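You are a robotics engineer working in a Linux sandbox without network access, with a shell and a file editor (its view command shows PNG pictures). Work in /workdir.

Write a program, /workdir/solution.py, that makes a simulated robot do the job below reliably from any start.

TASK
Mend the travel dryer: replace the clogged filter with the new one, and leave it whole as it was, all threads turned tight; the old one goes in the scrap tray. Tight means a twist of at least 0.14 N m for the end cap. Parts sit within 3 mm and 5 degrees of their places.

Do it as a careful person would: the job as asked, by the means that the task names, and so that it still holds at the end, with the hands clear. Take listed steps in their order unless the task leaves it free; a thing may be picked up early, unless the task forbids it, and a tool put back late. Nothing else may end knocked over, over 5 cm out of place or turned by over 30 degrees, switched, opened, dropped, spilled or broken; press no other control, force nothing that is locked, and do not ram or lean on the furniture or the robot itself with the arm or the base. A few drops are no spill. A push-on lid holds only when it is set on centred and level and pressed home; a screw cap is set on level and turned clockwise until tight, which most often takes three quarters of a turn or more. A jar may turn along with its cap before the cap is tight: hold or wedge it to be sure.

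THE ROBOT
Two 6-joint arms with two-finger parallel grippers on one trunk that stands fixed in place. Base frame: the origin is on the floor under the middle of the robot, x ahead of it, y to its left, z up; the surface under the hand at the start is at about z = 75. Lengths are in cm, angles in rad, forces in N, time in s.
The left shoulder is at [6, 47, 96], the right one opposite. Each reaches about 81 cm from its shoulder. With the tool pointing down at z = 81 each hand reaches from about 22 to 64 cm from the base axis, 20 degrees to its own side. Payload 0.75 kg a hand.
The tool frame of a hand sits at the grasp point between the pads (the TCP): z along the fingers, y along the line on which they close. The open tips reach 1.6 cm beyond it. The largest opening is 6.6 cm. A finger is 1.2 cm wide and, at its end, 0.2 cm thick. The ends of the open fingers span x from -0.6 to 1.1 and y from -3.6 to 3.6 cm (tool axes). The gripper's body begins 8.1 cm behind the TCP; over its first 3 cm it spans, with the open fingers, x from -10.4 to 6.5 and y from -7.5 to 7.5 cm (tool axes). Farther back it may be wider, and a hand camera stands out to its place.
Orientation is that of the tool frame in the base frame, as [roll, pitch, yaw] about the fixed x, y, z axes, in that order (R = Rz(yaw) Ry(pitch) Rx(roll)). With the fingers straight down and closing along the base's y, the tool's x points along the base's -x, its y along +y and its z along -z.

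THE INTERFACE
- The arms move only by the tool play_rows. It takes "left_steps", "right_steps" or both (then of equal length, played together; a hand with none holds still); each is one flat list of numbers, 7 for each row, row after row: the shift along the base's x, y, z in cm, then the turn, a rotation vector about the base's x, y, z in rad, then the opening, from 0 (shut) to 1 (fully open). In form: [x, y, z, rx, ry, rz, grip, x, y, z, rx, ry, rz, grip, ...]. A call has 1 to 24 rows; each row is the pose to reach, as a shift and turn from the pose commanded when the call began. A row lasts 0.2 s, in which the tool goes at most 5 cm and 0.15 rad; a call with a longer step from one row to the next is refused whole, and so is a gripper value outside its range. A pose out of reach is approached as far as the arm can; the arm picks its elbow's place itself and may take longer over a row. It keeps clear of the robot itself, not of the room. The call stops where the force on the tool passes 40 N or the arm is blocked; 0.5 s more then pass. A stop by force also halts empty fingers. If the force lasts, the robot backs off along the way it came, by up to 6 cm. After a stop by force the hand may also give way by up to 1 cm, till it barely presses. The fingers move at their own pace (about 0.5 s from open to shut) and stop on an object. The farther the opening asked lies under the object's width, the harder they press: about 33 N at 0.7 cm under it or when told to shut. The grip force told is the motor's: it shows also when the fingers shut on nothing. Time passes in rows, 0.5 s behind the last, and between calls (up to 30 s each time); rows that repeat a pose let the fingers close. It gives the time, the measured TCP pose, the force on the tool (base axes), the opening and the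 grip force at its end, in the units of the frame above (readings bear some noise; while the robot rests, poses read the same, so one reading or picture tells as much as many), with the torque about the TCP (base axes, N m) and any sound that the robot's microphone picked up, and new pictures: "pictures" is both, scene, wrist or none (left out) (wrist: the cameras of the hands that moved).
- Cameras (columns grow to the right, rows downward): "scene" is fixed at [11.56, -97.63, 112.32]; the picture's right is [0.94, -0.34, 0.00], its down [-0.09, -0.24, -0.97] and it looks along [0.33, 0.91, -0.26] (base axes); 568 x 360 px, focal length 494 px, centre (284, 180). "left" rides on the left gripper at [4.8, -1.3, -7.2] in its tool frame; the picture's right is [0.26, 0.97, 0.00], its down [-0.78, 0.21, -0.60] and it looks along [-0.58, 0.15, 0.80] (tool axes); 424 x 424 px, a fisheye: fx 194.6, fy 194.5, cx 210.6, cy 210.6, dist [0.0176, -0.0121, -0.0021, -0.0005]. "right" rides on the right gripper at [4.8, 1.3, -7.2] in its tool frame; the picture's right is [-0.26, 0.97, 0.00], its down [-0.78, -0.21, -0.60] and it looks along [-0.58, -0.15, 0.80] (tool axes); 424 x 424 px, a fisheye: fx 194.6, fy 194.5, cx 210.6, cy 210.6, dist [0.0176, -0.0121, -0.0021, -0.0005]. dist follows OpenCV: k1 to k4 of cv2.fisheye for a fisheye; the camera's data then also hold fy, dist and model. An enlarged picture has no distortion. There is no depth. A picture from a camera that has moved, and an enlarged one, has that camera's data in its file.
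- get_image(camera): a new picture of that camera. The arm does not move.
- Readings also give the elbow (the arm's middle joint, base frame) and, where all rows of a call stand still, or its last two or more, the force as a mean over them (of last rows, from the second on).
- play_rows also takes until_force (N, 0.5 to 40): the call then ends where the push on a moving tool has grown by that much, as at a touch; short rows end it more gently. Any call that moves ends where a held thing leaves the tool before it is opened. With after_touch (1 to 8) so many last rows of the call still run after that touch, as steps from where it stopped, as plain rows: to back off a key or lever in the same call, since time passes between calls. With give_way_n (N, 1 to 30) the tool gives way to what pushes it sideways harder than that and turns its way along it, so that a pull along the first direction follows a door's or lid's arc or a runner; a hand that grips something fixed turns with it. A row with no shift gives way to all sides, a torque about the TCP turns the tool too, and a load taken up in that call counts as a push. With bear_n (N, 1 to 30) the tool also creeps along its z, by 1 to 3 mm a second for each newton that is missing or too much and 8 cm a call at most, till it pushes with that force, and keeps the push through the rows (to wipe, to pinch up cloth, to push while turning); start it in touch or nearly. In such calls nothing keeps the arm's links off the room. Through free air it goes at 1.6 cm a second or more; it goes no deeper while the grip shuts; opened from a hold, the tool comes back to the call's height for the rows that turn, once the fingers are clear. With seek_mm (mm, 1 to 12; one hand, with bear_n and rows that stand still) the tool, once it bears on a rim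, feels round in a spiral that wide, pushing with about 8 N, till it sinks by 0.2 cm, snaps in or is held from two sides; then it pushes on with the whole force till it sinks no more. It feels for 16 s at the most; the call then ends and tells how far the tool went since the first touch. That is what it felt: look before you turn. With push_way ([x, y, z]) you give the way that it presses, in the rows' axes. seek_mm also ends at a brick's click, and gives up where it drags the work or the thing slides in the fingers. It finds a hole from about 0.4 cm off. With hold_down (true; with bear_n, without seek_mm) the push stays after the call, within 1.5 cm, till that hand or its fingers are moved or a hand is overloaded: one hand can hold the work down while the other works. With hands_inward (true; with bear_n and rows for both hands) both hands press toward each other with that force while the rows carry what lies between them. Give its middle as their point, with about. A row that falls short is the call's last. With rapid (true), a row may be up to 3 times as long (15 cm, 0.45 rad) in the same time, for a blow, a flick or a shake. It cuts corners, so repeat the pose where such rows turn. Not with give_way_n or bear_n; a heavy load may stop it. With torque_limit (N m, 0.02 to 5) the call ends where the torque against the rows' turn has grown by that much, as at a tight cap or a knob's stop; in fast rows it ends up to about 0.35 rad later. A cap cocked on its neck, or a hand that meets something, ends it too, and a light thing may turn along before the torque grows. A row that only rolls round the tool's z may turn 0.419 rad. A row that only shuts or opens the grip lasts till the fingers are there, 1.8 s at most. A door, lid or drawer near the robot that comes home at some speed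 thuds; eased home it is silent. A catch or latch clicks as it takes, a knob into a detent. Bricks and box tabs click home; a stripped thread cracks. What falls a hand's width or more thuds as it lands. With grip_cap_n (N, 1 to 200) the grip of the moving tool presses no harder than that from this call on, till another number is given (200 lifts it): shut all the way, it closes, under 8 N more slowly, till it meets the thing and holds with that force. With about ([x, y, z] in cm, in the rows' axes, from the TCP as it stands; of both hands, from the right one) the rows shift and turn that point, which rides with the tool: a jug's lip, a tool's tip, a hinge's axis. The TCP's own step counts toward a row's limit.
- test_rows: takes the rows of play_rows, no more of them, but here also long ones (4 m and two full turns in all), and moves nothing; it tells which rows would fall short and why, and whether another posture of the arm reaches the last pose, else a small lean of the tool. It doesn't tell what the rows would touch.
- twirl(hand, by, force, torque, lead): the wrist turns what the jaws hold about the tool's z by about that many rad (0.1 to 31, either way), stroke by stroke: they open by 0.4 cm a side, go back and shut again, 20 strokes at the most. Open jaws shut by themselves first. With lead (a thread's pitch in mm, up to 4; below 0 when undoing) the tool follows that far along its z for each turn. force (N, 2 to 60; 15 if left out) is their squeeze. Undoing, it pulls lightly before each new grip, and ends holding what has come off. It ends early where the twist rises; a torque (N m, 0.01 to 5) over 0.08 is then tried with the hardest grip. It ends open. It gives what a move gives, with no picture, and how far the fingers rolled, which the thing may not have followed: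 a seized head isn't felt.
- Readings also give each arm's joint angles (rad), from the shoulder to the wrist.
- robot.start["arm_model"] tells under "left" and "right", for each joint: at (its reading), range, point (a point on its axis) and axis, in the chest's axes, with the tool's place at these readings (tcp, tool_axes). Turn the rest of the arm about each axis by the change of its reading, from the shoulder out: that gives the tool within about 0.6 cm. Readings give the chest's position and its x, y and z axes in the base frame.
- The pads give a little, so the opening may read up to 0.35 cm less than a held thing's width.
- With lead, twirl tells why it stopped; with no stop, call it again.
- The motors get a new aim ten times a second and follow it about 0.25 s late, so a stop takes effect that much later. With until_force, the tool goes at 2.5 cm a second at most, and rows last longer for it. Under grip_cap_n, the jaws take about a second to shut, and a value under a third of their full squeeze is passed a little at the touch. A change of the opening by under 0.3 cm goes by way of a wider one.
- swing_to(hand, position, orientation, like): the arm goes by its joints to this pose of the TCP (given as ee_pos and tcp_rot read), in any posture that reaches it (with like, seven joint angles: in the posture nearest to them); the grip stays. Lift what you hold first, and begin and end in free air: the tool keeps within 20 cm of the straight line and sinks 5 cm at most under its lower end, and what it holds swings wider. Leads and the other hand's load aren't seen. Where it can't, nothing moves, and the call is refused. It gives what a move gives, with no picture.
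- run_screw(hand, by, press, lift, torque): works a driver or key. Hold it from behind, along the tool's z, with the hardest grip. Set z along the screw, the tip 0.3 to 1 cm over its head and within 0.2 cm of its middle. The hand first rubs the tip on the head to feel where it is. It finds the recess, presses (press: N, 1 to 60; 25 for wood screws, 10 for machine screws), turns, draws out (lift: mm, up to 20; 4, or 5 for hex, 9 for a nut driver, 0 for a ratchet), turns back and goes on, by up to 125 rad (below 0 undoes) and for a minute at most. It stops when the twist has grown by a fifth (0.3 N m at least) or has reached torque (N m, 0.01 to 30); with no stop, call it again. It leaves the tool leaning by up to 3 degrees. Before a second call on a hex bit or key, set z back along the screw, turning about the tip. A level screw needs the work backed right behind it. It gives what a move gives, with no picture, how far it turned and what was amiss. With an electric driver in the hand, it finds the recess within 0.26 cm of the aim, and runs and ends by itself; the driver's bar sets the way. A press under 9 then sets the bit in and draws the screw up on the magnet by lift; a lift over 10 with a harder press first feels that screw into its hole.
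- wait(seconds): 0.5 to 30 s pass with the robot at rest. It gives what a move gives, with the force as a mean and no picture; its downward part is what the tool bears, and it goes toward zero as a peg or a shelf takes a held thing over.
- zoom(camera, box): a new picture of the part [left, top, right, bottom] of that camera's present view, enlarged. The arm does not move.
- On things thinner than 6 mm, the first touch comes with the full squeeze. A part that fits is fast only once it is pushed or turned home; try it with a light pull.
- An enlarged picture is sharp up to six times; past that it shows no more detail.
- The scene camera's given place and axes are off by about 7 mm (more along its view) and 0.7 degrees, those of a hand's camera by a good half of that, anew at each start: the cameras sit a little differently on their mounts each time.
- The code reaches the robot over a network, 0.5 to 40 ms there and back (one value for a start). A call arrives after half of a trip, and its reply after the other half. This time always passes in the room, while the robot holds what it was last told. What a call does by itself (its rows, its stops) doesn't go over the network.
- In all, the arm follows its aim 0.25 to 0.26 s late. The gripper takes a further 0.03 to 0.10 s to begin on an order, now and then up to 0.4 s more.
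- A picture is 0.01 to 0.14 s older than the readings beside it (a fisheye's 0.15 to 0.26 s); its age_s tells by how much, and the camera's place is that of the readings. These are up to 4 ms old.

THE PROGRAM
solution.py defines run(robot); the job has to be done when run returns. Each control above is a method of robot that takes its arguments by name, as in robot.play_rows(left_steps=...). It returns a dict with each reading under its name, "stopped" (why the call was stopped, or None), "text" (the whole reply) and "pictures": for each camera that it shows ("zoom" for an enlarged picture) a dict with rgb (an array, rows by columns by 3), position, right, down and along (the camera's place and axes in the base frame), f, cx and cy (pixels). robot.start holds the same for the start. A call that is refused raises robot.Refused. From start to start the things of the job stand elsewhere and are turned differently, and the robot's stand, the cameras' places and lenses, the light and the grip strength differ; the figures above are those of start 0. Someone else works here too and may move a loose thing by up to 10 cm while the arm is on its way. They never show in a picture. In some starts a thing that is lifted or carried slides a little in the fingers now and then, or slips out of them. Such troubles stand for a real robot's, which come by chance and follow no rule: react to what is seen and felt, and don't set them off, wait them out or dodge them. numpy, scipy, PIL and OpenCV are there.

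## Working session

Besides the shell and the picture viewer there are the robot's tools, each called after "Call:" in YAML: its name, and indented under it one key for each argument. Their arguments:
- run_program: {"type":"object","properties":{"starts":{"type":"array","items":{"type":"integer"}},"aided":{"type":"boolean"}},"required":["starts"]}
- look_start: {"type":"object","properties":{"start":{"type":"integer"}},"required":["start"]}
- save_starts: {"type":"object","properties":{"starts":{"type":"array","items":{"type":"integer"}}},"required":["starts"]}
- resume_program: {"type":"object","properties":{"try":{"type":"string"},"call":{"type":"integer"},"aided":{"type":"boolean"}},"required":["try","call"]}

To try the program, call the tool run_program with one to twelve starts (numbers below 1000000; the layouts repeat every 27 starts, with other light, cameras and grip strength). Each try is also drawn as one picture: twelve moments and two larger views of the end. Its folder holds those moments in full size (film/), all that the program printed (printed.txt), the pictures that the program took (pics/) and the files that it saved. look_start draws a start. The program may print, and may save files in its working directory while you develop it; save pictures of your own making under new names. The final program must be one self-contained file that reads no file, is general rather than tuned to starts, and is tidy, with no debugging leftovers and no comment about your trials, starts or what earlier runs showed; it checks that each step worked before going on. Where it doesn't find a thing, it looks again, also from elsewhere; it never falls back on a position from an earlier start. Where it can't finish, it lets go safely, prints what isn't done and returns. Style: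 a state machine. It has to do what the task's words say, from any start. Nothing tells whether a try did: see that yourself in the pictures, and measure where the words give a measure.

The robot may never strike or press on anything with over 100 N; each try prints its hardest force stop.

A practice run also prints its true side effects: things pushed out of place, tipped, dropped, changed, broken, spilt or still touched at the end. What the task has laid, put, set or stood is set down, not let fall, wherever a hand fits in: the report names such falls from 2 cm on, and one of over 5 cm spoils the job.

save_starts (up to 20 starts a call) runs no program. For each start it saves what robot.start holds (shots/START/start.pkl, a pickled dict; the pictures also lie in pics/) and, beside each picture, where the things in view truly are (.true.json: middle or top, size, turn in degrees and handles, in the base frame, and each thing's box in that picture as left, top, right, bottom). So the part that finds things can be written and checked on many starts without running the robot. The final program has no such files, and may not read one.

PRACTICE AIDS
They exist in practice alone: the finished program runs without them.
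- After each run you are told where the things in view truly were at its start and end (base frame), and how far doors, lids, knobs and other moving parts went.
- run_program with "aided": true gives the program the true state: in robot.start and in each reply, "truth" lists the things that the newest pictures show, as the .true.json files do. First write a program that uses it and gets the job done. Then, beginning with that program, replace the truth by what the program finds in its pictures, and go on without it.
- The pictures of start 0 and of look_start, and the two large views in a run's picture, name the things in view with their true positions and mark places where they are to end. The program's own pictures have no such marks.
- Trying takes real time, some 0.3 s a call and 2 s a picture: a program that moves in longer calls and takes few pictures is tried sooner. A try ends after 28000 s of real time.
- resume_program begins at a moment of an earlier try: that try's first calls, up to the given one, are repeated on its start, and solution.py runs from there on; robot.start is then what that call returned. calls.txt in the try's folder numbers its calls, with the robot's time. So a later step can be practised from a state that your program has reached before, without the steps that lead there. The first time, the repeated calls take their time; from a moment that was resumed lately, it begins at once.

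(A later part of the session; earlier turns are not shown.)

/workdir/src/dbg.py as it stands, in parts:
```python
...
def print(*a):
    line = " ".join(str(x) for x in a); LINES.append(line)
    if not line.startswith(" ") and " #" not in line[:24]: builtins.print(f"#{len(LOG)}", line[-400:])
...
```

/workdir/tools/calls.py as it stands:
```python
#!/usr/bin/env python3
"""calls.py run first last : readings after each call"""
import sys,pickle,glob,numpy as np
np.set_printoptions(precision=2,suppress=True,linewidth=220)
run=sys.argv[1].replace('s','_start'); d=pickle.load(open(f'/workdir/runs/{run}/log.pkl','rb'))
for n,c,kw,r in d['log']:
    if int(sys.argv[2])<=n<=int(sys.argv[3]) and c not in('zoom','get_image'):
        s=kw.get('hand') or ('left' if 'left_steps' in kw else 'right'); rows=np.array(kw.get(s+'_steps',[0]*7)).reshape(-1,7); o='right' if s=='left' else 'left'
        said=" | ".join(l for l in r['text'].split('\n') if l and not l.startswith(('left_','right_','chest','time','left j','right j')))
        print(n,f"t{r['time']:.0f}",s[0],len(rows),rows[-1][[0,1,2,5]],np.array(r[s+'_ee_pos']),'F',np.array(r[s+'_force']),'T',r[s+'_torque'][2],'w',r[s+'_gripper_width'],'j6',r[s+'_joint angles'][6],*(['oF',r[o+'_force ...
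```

View /tmp/m.png

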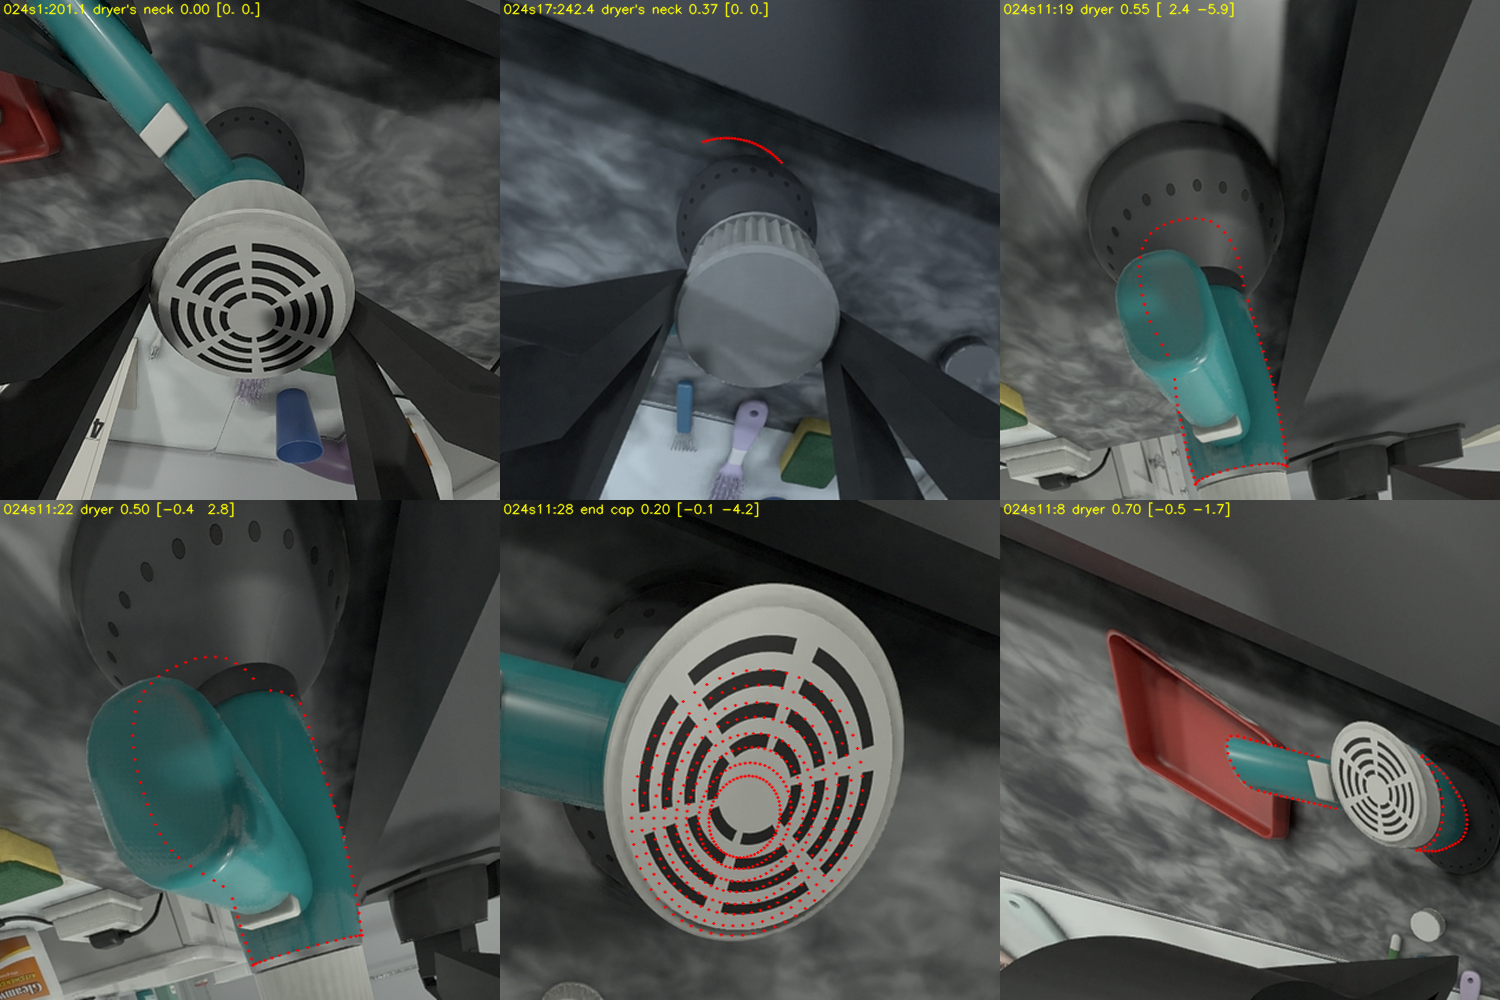

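```bash
cd /workdir; cat > /tmp/t4.py <<'E'
import pickle,glob,numpy as np,sys
np.set_printoptions(precision=2,suppress=True,linewidth=220)
for r in sorted(glob.glob('/workdir/runs/02[34]*')):
    d=pickle.load(open(r+'/log.pkl','rb')); st=[n for n,name,_ in d['states'] if name=='unscrew_cap']; 
    if not st: continue
    en=min([n for n,name,_ in d['states'] if n>st[0]]+[999]); out=[]; z0=None
    for n,c,kw,x in d['log']:
        if st[0]<n<=en and 'left_steps' in kw:
            rows=np.array(kw['left_steps']).reshape(-1,7)
            if rows[-1,6]==0 and len(rows)==3: z0=x['left_ee_pos'][2]; out.append('|')
            elif rows[-1,6]==0 and z0 and (rows[-1,5]>1 or (abs(rows[-1,2]-1)<.05)): out.append(f"{'L' if rows[-1,5]<1 else ''}{x['left_ee_pos'][2]-z0:+.2f}/{x['left_force'][2]:.0f}/{x['left_torque'][2]:.2f}"+('!' if x['left_gripper_width']<3 else '')+('S' if 'microphone' in x['text'] or 'sound' in x['text'] else ''))
    s=' '.join(out).split('|'); print(r[-11:],'|'.join(s[3:]))
E
python3 /tmp/t4.py
```

```text
023_start14  +0.44/0/-0.06 +0.35/0/-0.07 +0.16/0/-0.03 +0.15/-1/-0.09 L+0.67/-1/0.06
023_start17  +0.09/0/-0.02 +0.12/-0/-0.06 +0.17/-0/-0.02 +0.19/-1/-0.02 L+1.05/-1/0.01
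/023_start5  +0.15/0/-0.12 +0.16/0/-0.10 +0.20/-1/-0.09 +0.29/0/-0.08 L+1.07/-0/-0.05
/023_start9  +0.40/-3/-0.08 +0.40/-1/-0.06 +0.18/1/-0.08 +0.24/-2/-0.06 L+1.00/1/0.05
/024_start0  +0.45/-0/-0.06 +0.10/-1/0.00 +0.12/2/-0.03 +0.16/-2/-0.11 L+0.90/1/-0.07
/024_start1  +0.06/-0/-0.12 +0.08/-1/-0.05 +0.17/-3/-0.09 +0.20/-1/-0.07 L+1.19/-3/0.00
024_start11 
024_start13  +0.35/0/-0.10 +0.09/1/-0.07 +0.10/1/0.01 +0.14/0/-0.04 L+0.83/-2/0.07
024_start17  +0.11/0/0.06 +0.14/1/0.05 +0.23/-1/0.06 +0.23/-1/-0.02 L+0.99/-3/-0.06 | +0.39/-0/0.11!
/024_start2  +0.10/-1/-0.11 +0.11/-1/-0.07 +0.18/-1/-0.06 +0.27/-2/-0.09 L+1.41/-1/-0.10
024_start21  +0.59/2/-0.09 +0.07/2/-0.74 +0.17/-1/0.08!
024_start23  +0.34/-1/-0.05 +0.11/-1/0.02 +0.15/-1/0.02 +0.19/-0/-0.01 L+0.91/-2/-0.07
024_start26  +0.28/-2/-0.06 +0.13/1/-0.10 +0.18/1/-0.07 +0.21/0/-0.03 L+0.94/-1/0.06 | +0.25/6/-0.25
/024_start3  +0.49/0/-0.08 +0.29/3/-0.12 +0.11/3/-0.09 +0.11/-1/-0.04 L+0.96/-1/-0.10 |
/024_start5  +0.43/1/-0.09 +0.12/5/-0.05 +0.16/2/-0.10 +0.15/3/-0.08 L+0.67/-1/0.04 | +0.46/0/-0.04 +0.35/5/-0.11!
/024_start7  +0.45/-0/-0.07 +0.15/6/-0.10 +0.15/-1/-0.09 +0.24/-2/-0.02 L+1.19/-1/0.05 |
```

```bash
cd /workdir; for s in 17 26 5; do sed -n '/^unscrew/,/^Trouble/p' runs/024_start$s/debug.txt | sed '/^Trouble/q' | cut -c1-150 | grep -v "load True" | tail -8; done; python3 tools/calls.py 024s5 62 93 | cut -c1-200;  python3 tools/calls.py 024s26 78 94 | cut -c1-200
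```

```text
take_cap #83 t=174
  #86 see end cap: [27.97 18.85 94.52] d=[-0.06 -0.04 -0.21] tilt=[0.  0.1] share=0.90 true [27.9, 18.4, 93.1] y-170 t0
  #88 see end cap: [27.95 18.85 94.56] d=[-0.03 -0.    0.04] tilt=[-0.   0.1] share=0.90 true [27.9, 18.4, 93.1] y-170 t0
  #90 see end cap: [27.97 18.87 94.55] d=[ 0.02  0.02 -0.01] tilt=[0.1 0.1] share=0.90 true [27.9, 18.4, 93.1] y-170 t0
  #92 see end cap: [27.96 18.81 94.54] d=[-0.01 -0.06 -0.01] tilt=[-0.   0.1] share=0.90 true [27.9, 18.4, 93.1] y-170 t0
    #93 t=188 l {'grip_cap_n': 24} p=[28.07 18.76 94.02] F=[0.5, -0.5, -0.4] T=[0.13, 0.07, 0.01] w=5.78 gf=22.1 j6=-2.848 
    #94 t=193 l {} p=[29.33 19.84 94.41] F=[-0.8, 2.2, -0.2] T=[-0.06, -0.06, 0.11] w=0.02 gf=16.8 j6=-1.41 stopped in row 17 (left hand): the held th
Trouble: the end cap slipped out of the left hand
  #77 see end cap: [29.8  15.99 94.55] d=[-0.01  0.05 -0.01] tilt=[ 0.2 -0.1] share=0.90 true [29.8, 16.3, 93.1] y-123 t0
    #78 t=141 l {'grip_cap_n': 24} p=[29.82 15.98 93.91] F=[-1.7, 3.4, 0.6] T=[0.07, -0.11, -0.01] w=5.79 gf=19.4 j6=-2.836 
  #84 see dryer's neck: [29.76 16.03 92.22] d=[-0.62  0.25  0.12] tilt=[0. 0.] share=0.95 true [31.8, 13.2, 83.4] y-55 t0
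take_cap #87 t=166
  #90 see end cap: [29.64 16.06 94.56] d=[-0.14  0.01 -0.2 ] tilt=[-0.   0.1] share=0.84 true [29.6, 16.4, 93.1] y-156 t0
  #92 see end cap: [29.64 16.01 94.59] d=[-0.   -0.05  0.04] tilt=[0.1 0.2] share=0.87 true [29.6, 16.4, 93.1] y-156 t0
    #93 t=176 l {'grip_cap_n': 24} p=[29.59 16.11 94.02] F=[0.7, -3.4, 0.3] T=[0.14, -0.06, 0.04] w=5.75 gf=22.0 j6=-2.847 
Trouble: the end cap slipped out of the left hand
    #74 t=141 l {'grip_cap_n': 24} p=[30.7  10.47 93.7 ] F=[-1.2, 2.8, -0.3] T=[-0.08, 0.12, -0.07] w=5.8 gf=19.8 j6=-2.827 
  #80 see dryer's neck: [30.77 10.51 92.19] d=[-0.32  0.25  0.09] tilt=[-0. -0.] share=0.67 true [32.8, 7.3, 83.5] y-39 t1
take_cap #83 t=166
  #86 see end cap: [30.67 10.44 94.45] d=[-0.09 -0.1  -0.14] tilt=[-0.2  0. ] share=0.90 true [29.7, 9.6, 93.2] y-140 t1
  #88 see end cap: [30.72 10.51 94.48] d=[0.05 0.07 0.02] tilt=[-0.1 -0. ] share=0.90 true [29.8, 9.6, 93.2] y-140 t1
  #90 see end cap: [30.71 10.52 94.5 ] d=[-0.    0.01  0.02] tilt=[-0.  -0.1] share=0.90 true [29.8, 9.6, 93.2] y-140 t1
    #91 t=178 l {'grip_cap_n': 24} p=[30.67 10.55 93.76] F=[-1.0, 1.2, -0.2] T=[0.22, -0.08, 0.0] w=5.69 gf=21.0 j6=-2.84 
Trouble: the end cap slipped out of the left hand
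62 t117 l 17 [-0.01  0.16 -0.09  1.41] [30.88 10.38 93.66] F [ 1.4 -0.9  0.6] T -0.09 w 5.72 j6 0.019 
63 t121 l 17 [-0.03  0.04  0.01  1.42] [30.86 10.42 93.76] F [ 0.8 -2.5  2.6] T -0.08 w 5.72 j6 1.445 
64 t125 l 17 [-0.01  0.   -0.02  1.41] [30.78 10.45 93.82] F [ 0.6 -1.6  4. ] T 0.04 w 5.72 j6 2.869 
65 t126 l 3 [0. 0. 0. 0.] [30.82 10.45 93.81] F [ 0.3 -1.8  2.4] T 0.01 w 6.62 j6 2.869 
66 t129 l 9 [0.  0.  3.6 0. ] [30.81 10.5  96.84] F [-2.1  3.8 -3. ] T 0.02 w 6.62 j6 2.859 
67 t132 l 16 [ 0.    0.    0.   -5.66] [31.06 10.45 96.64] F [ 4.5 -7.  -0.7] T 0.06 w 6.62 j6 -2.829 
68 t134 l 5 [-0.29  0.03  0.48 -0.  ] [30.52 10.45 97.47] F [ 1.4 -2.1 -1.2] T 0.05 w 6.62 j6 -2.85 
70 t137 l 12 [ 0.15 -0.08 -3.72  0.01] [30.68 10.5  93.94] F [ 1.7 -2.8  0.5] T 0.07 w 6.62 j6 -2.826 
72 t139 l 5 [ 0.03 -0.16 -0.15  0.  ] [30.7 10.5 93.7] F [-3.8  7.  -1.8] T -0.07 w 6.62 j6 -2.827 
74 t141 l 3 [0. 0. 0. 0.] [30.7  10.47 93.7 ] F [-1.2  2.8 -0.3] T -0.07 w 5.8 j6 -2.827 
75 t145 l 17 [0.   0.   0.07 1.42] [30.66 10.37 94.13] F [-2.1  3.6  0.8] T -0.09 w 5.8 j6 -1.391 
76 t149 l 17 [ 0.04  0.1  -0.29  1.42] [30.84 10.39 93.82] F [ 3.3 -3.6  5.4] T -0.05 w 5.8 j6 0.033 
77 t153 l 17 [-0.14  0.08  0.08  1.41] [30.89 10.57 93.86] F [ 2.  -1.7  2.4] T -0.1 w 5.8 j6 1.457 
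78 t157 l 17 [-0.19 -0.1   0.11  1.41] [30.75 10.58 93.85] F [ 3.1 -2.7  3. ] T -0.08 w 5.8 j6 2.878 
79 t159 l 9 [0. 0. 1. 0.] [30.59 10.57 94.37] F [ 3.2 -3.3 -0.8] T 0.04 w 5.8 j6 2.878 
81 t162 l 7 [ 0.16  0.01 -0.52  0.  ] [30.58 10.54 94.27] F [-4.1  6.8 -3.1] T 0.04 w 5.8 j6 2.876 
82 t163 l 3 [0. 0. 0. 0.] [30.68 10.51 94.28] F [-2.7  4.1 -0.3] T -0.07 w 6.57 j6 2.876 
83 t166 l 9 [0.  0.  3.6 0. ] [30.72 10.36 97.46] F [ 3.3 -5.4  0.2] T -0.06 w 6.57 j6 2.866 
84 t169 l 16 [ 0.    0.    0.   -5.67] [30.68 10.29 97.27] F [ 4.7 -9.   0.3] T 0.07 w 6.57 j6 -2.834 
85 t171 l 5 [ 0.07  0.26 -0.03 -0.  ] [30.74 10.54 97.51] F [ 1.  -3.9 -0.8] T 0.05 w 6.57 j6 -2.859 
87 t174 l 12 [-0.08 -0.09 -3.71  0.01] [30.62 10.61 94.09] F [ 1.6 -1.8  0.9] T -0.1 w 6.57 j6 -2.84 
89 t176 l 5 [ 0.1  -0.1  -0.26 -0.  ] [30.65 10.57 93.76] F [-2.5  4.2  0. ] T -0.03 w 6.57 j6 -2.84 
91 t178 l 3 [0. 0. 0. 0.] [30.67 10.55 93.76] F [-1.   1.2 -0.2] T 0.0 w 5.69 j6 -2.84 
92 t182 l 17 [0.   0.   0.07 1.42] [30.64 10.45 94.22] F [-3.4  4.7  0.5] T -0.04 w 5.7 j6 -1.401 
93 t186 l 17 [ 0.03  0.1  -0.32  1.42] [30.36 10.56 94.11] F [-5.2  4.2  5.3] T -0.11 w 0.16 j6 0.016 
78 t141 l 3 [0. 0. 0. 0.] [29.82 15.98 93.91] F [-1.7  3.4  0.6] T -0.01 w 5.79 j6 -2.836 
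79 t145 l 17 [0.   0.   0.07 1.42] [29.66 15.86 94.19] F [-3.7  5.5 -1.5] T -0.06 w 5.79 j6 -1.384 
80 t149 l 17 [ 0.16  0.12 -0.14  1.42] [29.88 15.82 94.04] F [-1.1  0.6  0.8] T -0.1 w 5.79 j6 0.031 
81 t153 l 17 [-0.06  0.16  0.07  1.42] [29.92 15.96 94.09] F [ 1.  -2.1  0.8] T -0.07 w 5.79 j6 1.457 
82 t157 l 17 [-0.1   0.02  0.09  1.42] [29.79 16.04 94.12] F [-0.7 -0.1  0.1] T -0.03 w 5.79 j6 2.882 
83 t160 l 9 [0. 0. 1. 0.] [29.78 16.1  94.85] F [-0.7 -0.7 -1.1] T 0.06 w 5.79 j6 2.876 
85 t162 l 8 [ 0.01 -0.06 -0.73  0.  ] [29.97 15.97 94.56] F [ 0.8 -0.2 -0.7] T -0.03 w 5.79 j6 2.876 
86 t163 l 3 [0. 0. 0. 0.] [29.92 15.94 94.56] F [-0.5 -0.4  0.1] T 0.03 w 6.6 j6 2.876 
87 t166 l 9 [0.  0.  3.6 0. ] [29.82 16.04 97.77] F [-2.7  4.1 -3.3] T -0.02 w 6.6 j6 2.873 
88 t169 l 16 [ 0.    0.    0.   -5.71] [30.19 15.85 97.69] F [ 5.7 -9.   1.3] T 0.08 w 6.6 j6 -2.827 
89 t171 l 5 [-0.41  0.2  -0.28 -0.  ] [29.55 16.03 97.72] F [ 1.  -2.5  0.4] T 0.04 w 6.6 j6 -2.859 
91 t174 l 12 [ 0.09  0.03 -3.81  0.01] [29.63 16.11 94.02] F [ 2.1 -2.8 -0.1] T 0.03 w 6.6 j6 -2.847 
93 t176 l 3 [0. 0. 0. 0.] [29.59 16.11 94.02] F [ 0.7 -3.4  0.3] T 0.04 w 5.75 j6 -2.847 
94 t180 l 17 [0.   0.   0.07 1.42] [30.67 17.37 94.27] F [3.4 6.3 5.7] T -0.25 w 3.16 j6 -1.412 
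```

```bash
cd /workdir && ls && ls src tools runs && wc -l src/*.py && cat tools/b.sh && cat src/a_geom.py src/b_arm.py
```

```text
__pycache__
pics
runs
shots
solution.py
src
start0
tools
runs:
003_start0
004_start0
005_start0
006_start0
007_start1
007_start2
008_start0
009_start1
010_start3
011_start3
012_start3
013_start3
014_start3
015_start3
016_start2
016_start6
017_start3
017_start9
018_start4
019_start4
020_start4
021_start4
022_start4
023_start14
023_start17
023_start5
023_start9
024_start0
024_start1
024_start11
024_start13
024_start17
024_start2
024_start21
024_start23
024_start26
024_start3
024_start5
024_start7

src:
a_geom.py
b_arm.py
base0.py
c_vision.py
d_things.py
dbg.py
e_eye.py
exp1.py
exp10.py
exp11.py
exp2.py
exp3.py
exp4.py
exp5.py
exp6.py
exp7.py
exp8.py
exp9.py
expc.py
f_hand.py
g_bench.py
h_moves.py
i_job.py

tools:
b.sh
calls.py
capfit0.py
dev.py
fitfinger.py
fits.py
kin.py
layouts.py
mont.py
pics.sh
refit.py
robust.py
sub.py
vis0.py
   70 src/a_geom.py
  163 src/b_arm.py
   65 src/base0.py
  257 src/c_vision.py
  205 src/d_things.py
  104 src/dbg.py
   62 src/e_eye.py
   28 src/exp1.py
   25 src/exp10.py
    3 src/exp11.py
   23 src/exp2.py
   15 src/exp3.py
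   10 src/exp4.py
   14 src/exp5.py
   32 src/exp6.py
   27 src/exp7.py
   18 src/exp8.py
   18 src/exp9.py
   51 src/expc.py
  149 src/f_hand.py
  163 src/g_bench.py
  208 src/h_moves.py
  145 src/i_job.py
 1855 total
#!/bin/bash
# build an experiment: b.sh exp_file
cd /workdir; cat src/[a-z]_*.py src/dbg.py "$@" > solution.py; python3 -m py_compile solution.py
import copy
import math

import cv2
import numpy as np
from scipy.spatial.transform import Rotation

UP = np.array([0.0, 0.0, 1.0])
TOOL_DOWN = np.diag([-1.0, 1.0, -1.0])
LEVEL = np.eye(3)
FULL_OPENING = 6.62
TABLE = 75.0


class Trouble(Exception):
    """A step did not work and cannot be put right."""


def turn(vector):
    return Rotation.from_rotvec(vector).as_matrix()


def turn_vector(matrix):
    return Rotation.from_matrix(matrix).as_rotvec()


def norm(vector):
    return float(np.linalg.norm(vector))


def unit(vectors):
    return vectors / (np.linalg.norm(vectors, axis=-1, keepdims=True) + 1e-12)


def swing(a, b):
    """Rotation vector of the shortest turn from direction a to direction b."""
    across = np.cross(unit(a), unit(b))
    return unit(across) * math.atan2(norm(across), float(unit(a) @ unit(b)))


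def degrees_between(a, b):
    return math.degrees(norm(swing(a, b)))


def heading(angle):
    return np.array([math.cos(angle), math.sin(angle), 0.0])


def bearing(vector):
    return math.atan2(vector[1], vector[0])


def at_height(point, height):
    return np.array([point[0], point[1], height])


def apart(a, b):
    """Distance as seen from above."""
    return norm(np.subtract(a[:2], b[:2]))


def pointing(yaw, lean=0.0):
    """A tool that points down and leans out toward yaw, with its camera behind it."""
    return turn(UP * yaw) @ turn([0, -lean, 0]) @ TOOL_DOWN


def wrap(angle):
    return (angle + math.pi) % (2 * math.pi) - math.pi


class Link:
    """The connection to the robot, with its newest readings."""

    def __init__(self, robot):
        self.robot = robot
        self.readings = dict(robot.start)

    def call(self, control, **arguments):
        try:
            reply = getattr(self.robot, control)(**arguments)
        except self.robot.Refused as refusal:
            raise Trouble(f"the robot refused a call: {refusal}") from refusal
        self.readings.update(reply)
        return reply


class Arm:
    """One arm. Its moves make up for the play that friction gives each joint, and its
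    rotation is the read one times a correction that is learnt from upright things."""

    JOINTS = [0, 1, 3, 4, 5, 6]
    PLAY = np.array([3.5, 8.7, 5.2, 0.6, 0.0, 3.7]) * 1e-3
    HAND_LENGTH = 20.0
    WRIST_REACH = 58.0

    def __init__(self, link, side):
        self.link, self.side = link, side
        model = link.readings["arm_model"][side]
        chest = np.array(link.readings["chest position"])
        chest_axes = np.array(link.readings["chest axes"]).T
        self.zero = np.array(model["at"])[self.JOINTS]
        self.limits = np.array(model["range"])[self.JOINTS]
        self.points = chest + np.array(model["point"])[self.JOINTS] @ chest_axes.T
        self.axes = unit(np.array(model["axis"])[self.JOINTS] @ chest_axes.T)
        self.tcp = chest + chest_axes @ model["tcp"]
        self.tool_axes = turn(turn_vector(chest_axes @ np.array(model["tool_axes"]).T))
        self.shoulder = self.points[1]
        self.correction = LEVEL
        self.grip = 1.0

    def reading(self, name):
        return np.array(self.link.readings[f"{self.side}_{name}"], float)

    @property
    def position(self):
        return self.reading("ee_pos")

    @property
    def rotation(self):
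        return self.correction @ Rotation.from_euler("xyz", self.reading("tcp_rot")).as_matrix()

    @property
    def angles(self):
        return self.reading("joint angles")[self.JOINTS]

    @property
    def opening(self):
        return float(self.reading("gripper_width"))

    def forward(self, angles):
        """Position, rotation and Jacobian of the tool at these joint angles."""
        rotation, shift, axes, points = LEVEL, np.zeros(3), [], []
        for axis, point, joint in zip(self.axes, self.points, turn(self.axes * (angles - self.zero)[:, None])):
            axes.append(rotation @ axis)
            points.append(rotation @ point + shift)
            shift = shift + rotation @ (point - joint @ point)
            rotation = rotation @ joint
        position = rotation @ self.tcp + shift
        jacobian = np.vstack([np.cross(axes, position - points).T, self.correction @ np.transpose(axes)])
        return position, self.correction @ rotation @ self.tool_axes, jacobian

    def inverse(self, position, rotation, angles, rounds=4):
        weight = np.array([0.03, 0.03, 0.03, 1, 1, 1])
        for _ in range(rounds):
            here, turned, jacobian = self.forward(angles)
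            error = np.r_[position - here, turn_vector(rotation @ turned.T)] * weight
            jacobian = jacobian * weight[:, None]
            step = np.linalg.solve(jacobian.T @ jacobian + 1e-4 * np.eye(6), jacobian.T @ error)
            angles = angles + step / max(1.0, abs(step).max() / 0.4)
        return angles

    def posture(self, position, rotation, wrist=(0.0, 1.2)):
        """Joint angles for a pose, sought from these two wrist angles; None if out of reach."""
        if self.stretch(position, rotation) > self.WRIST_REACH + 1.0:
            return None
        swivel = bearing(position - self.shoulder) - bearing(self.tcp - self.shoulder)
        seed = np.array([self.zero[0] + swivel * self.axes[0, 2], 0.4, 1.6, *wrist, 0.0])
        turned = self.forward(seed)[1]
        seed[5] = turn_vector(rotation @ turned.T) @ self.forward(seed)[2][3:, 5]
        angles = self.inverse(position, rotation, seed, 25)
        angles[[3, 5]] = wrap(angles[[3, 5]])
        allowed = (angles > self.limits[:, 0] + 0.08).all() and (angles < self.limits[:, 1] - 0.08).all()
        return angles if allowed and norm(self.forward(angles)[0] - position) < 0.2 else None

    def stretch(self, position, rotation):
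        return norm(position - self.HAND_LENGTH * rotation[:, 2] - self.shoulder)

    def eased(self, position, rotation):
        """The rotation, leaning outward as far as the arm needs to reach the position."""
        step = turn(0.04 * unit(np.cross(position - self.shoulder, UP)))
        for _ in range(20):
            if self.stretch(position, rotation) > self.WRIST_REACH:
                rotation = step @ rotation
        return rotation

    def play(self, rows, **options):
        flat = [float(value) for row in rows for value in (*row[:3], *(row[3:] @ self.correction), self.grip)]
        return self.link.call("play_rows", **{self.side + "_steps": flat}, **options)

    def stand(self, count, **options):
        return self.play(np.zeros((count, 6)), **options)

    def glide(self, position, rotation, pace=3.0, spin_pace=0.1, settle=3, **options):
        """One straight move; it ends with each joint in the middle of its play."""
        start, turned = self.position, self.rotation
        shift, spin = position - start, turn_vector(rotation @ turned.T)
        count = min(20, max(1, math.ceil(norm(shift) / pace), math.ceil(norm(spin) / spin_pace)))
        share = min(1.0, 3.8 * count / (norm(shift) + 1e-9), 1.1 * spin_pace * count / (norm(spin) + 1e-9))
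        angles, slack, rows = self.inverse(start, turned, self.angles), np.zeros(6), []

        def row(part, lead):
            return np.r_[shift * part + lead[:3], turn_vector(turn(lead[3:]) @ turn(spin * part))]

        for part in np.arange(1, count + 1) * share / count:
            ahead = self.inverse(start + shift * part, turn(spin * part) @ turned, angles, 3)
            slack = np.clip(slack + (ahead - angles) * self.PLAY / 1e-3, -self.PLAY, self.PLAY)
            angles = ahead
            rows.append(row(part, self.forward(ahead)[2] @ slack))
        return self.play(rows + [rows[-1]] * settle + [row(share, np.zeros(6))], **options)

    def off(self, position, rotation):
        """How far the tool is from a pose, in cm; a degree counts as a millimetre."""
        return max(norm(position - self.position), 0.1 * math.degrees(norm(turn_vector(rotation @ self.rotation.T))))

    def move(self, position, rotation=None, within=0.5, pace=3.0, tries=4):
        """Moves straight to a pose through free air."""
        rotation = self.rotation if rotation is None else rotation
        for _ in range(tries):
            if self.off(position, rotation) < within:
                break
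            if self.glide(position, rotation, pace, settle=3 if within < 1 else 1)["stopped"]:
                break
        if self.off(position, rotation) > within + 1.2:
            raise Trouble(f"the {self.side} hand did not get to {np.round(position)}")

    def roll_to(self, angle):
        """Rolls the tool about its own axis till the last joint stands at this angle."""
        axis, way = self.forward(self.angles)[2][3:, 5], angle - self.angles[5]
        count = math.ceil(abs(way) / 0.38)
        if count:
            self.play([np.r_[0, 0, 0, axis * way * part / count] for part in range(1, count + 1)])

    def swing_to(self, position, rotation, angles):
        """Goes to a pose by the joints, into the posture that these angles give."""
        orientation = Rotation.from_matrix(self.correction.T @ rotation).as_euler("xyz")
        self.link.call("swing_to", hand=self.side, position=position.tolist(), orientation=orientation.tolist(),
                       like=np.insert(angles, 2, 0.0).tolist())

    def set_opening(self, opening, **options):
        self.grip = float(np.clip(opening / FULL_OPENING, 0, 1))
        return self.stand(3, **options)
```

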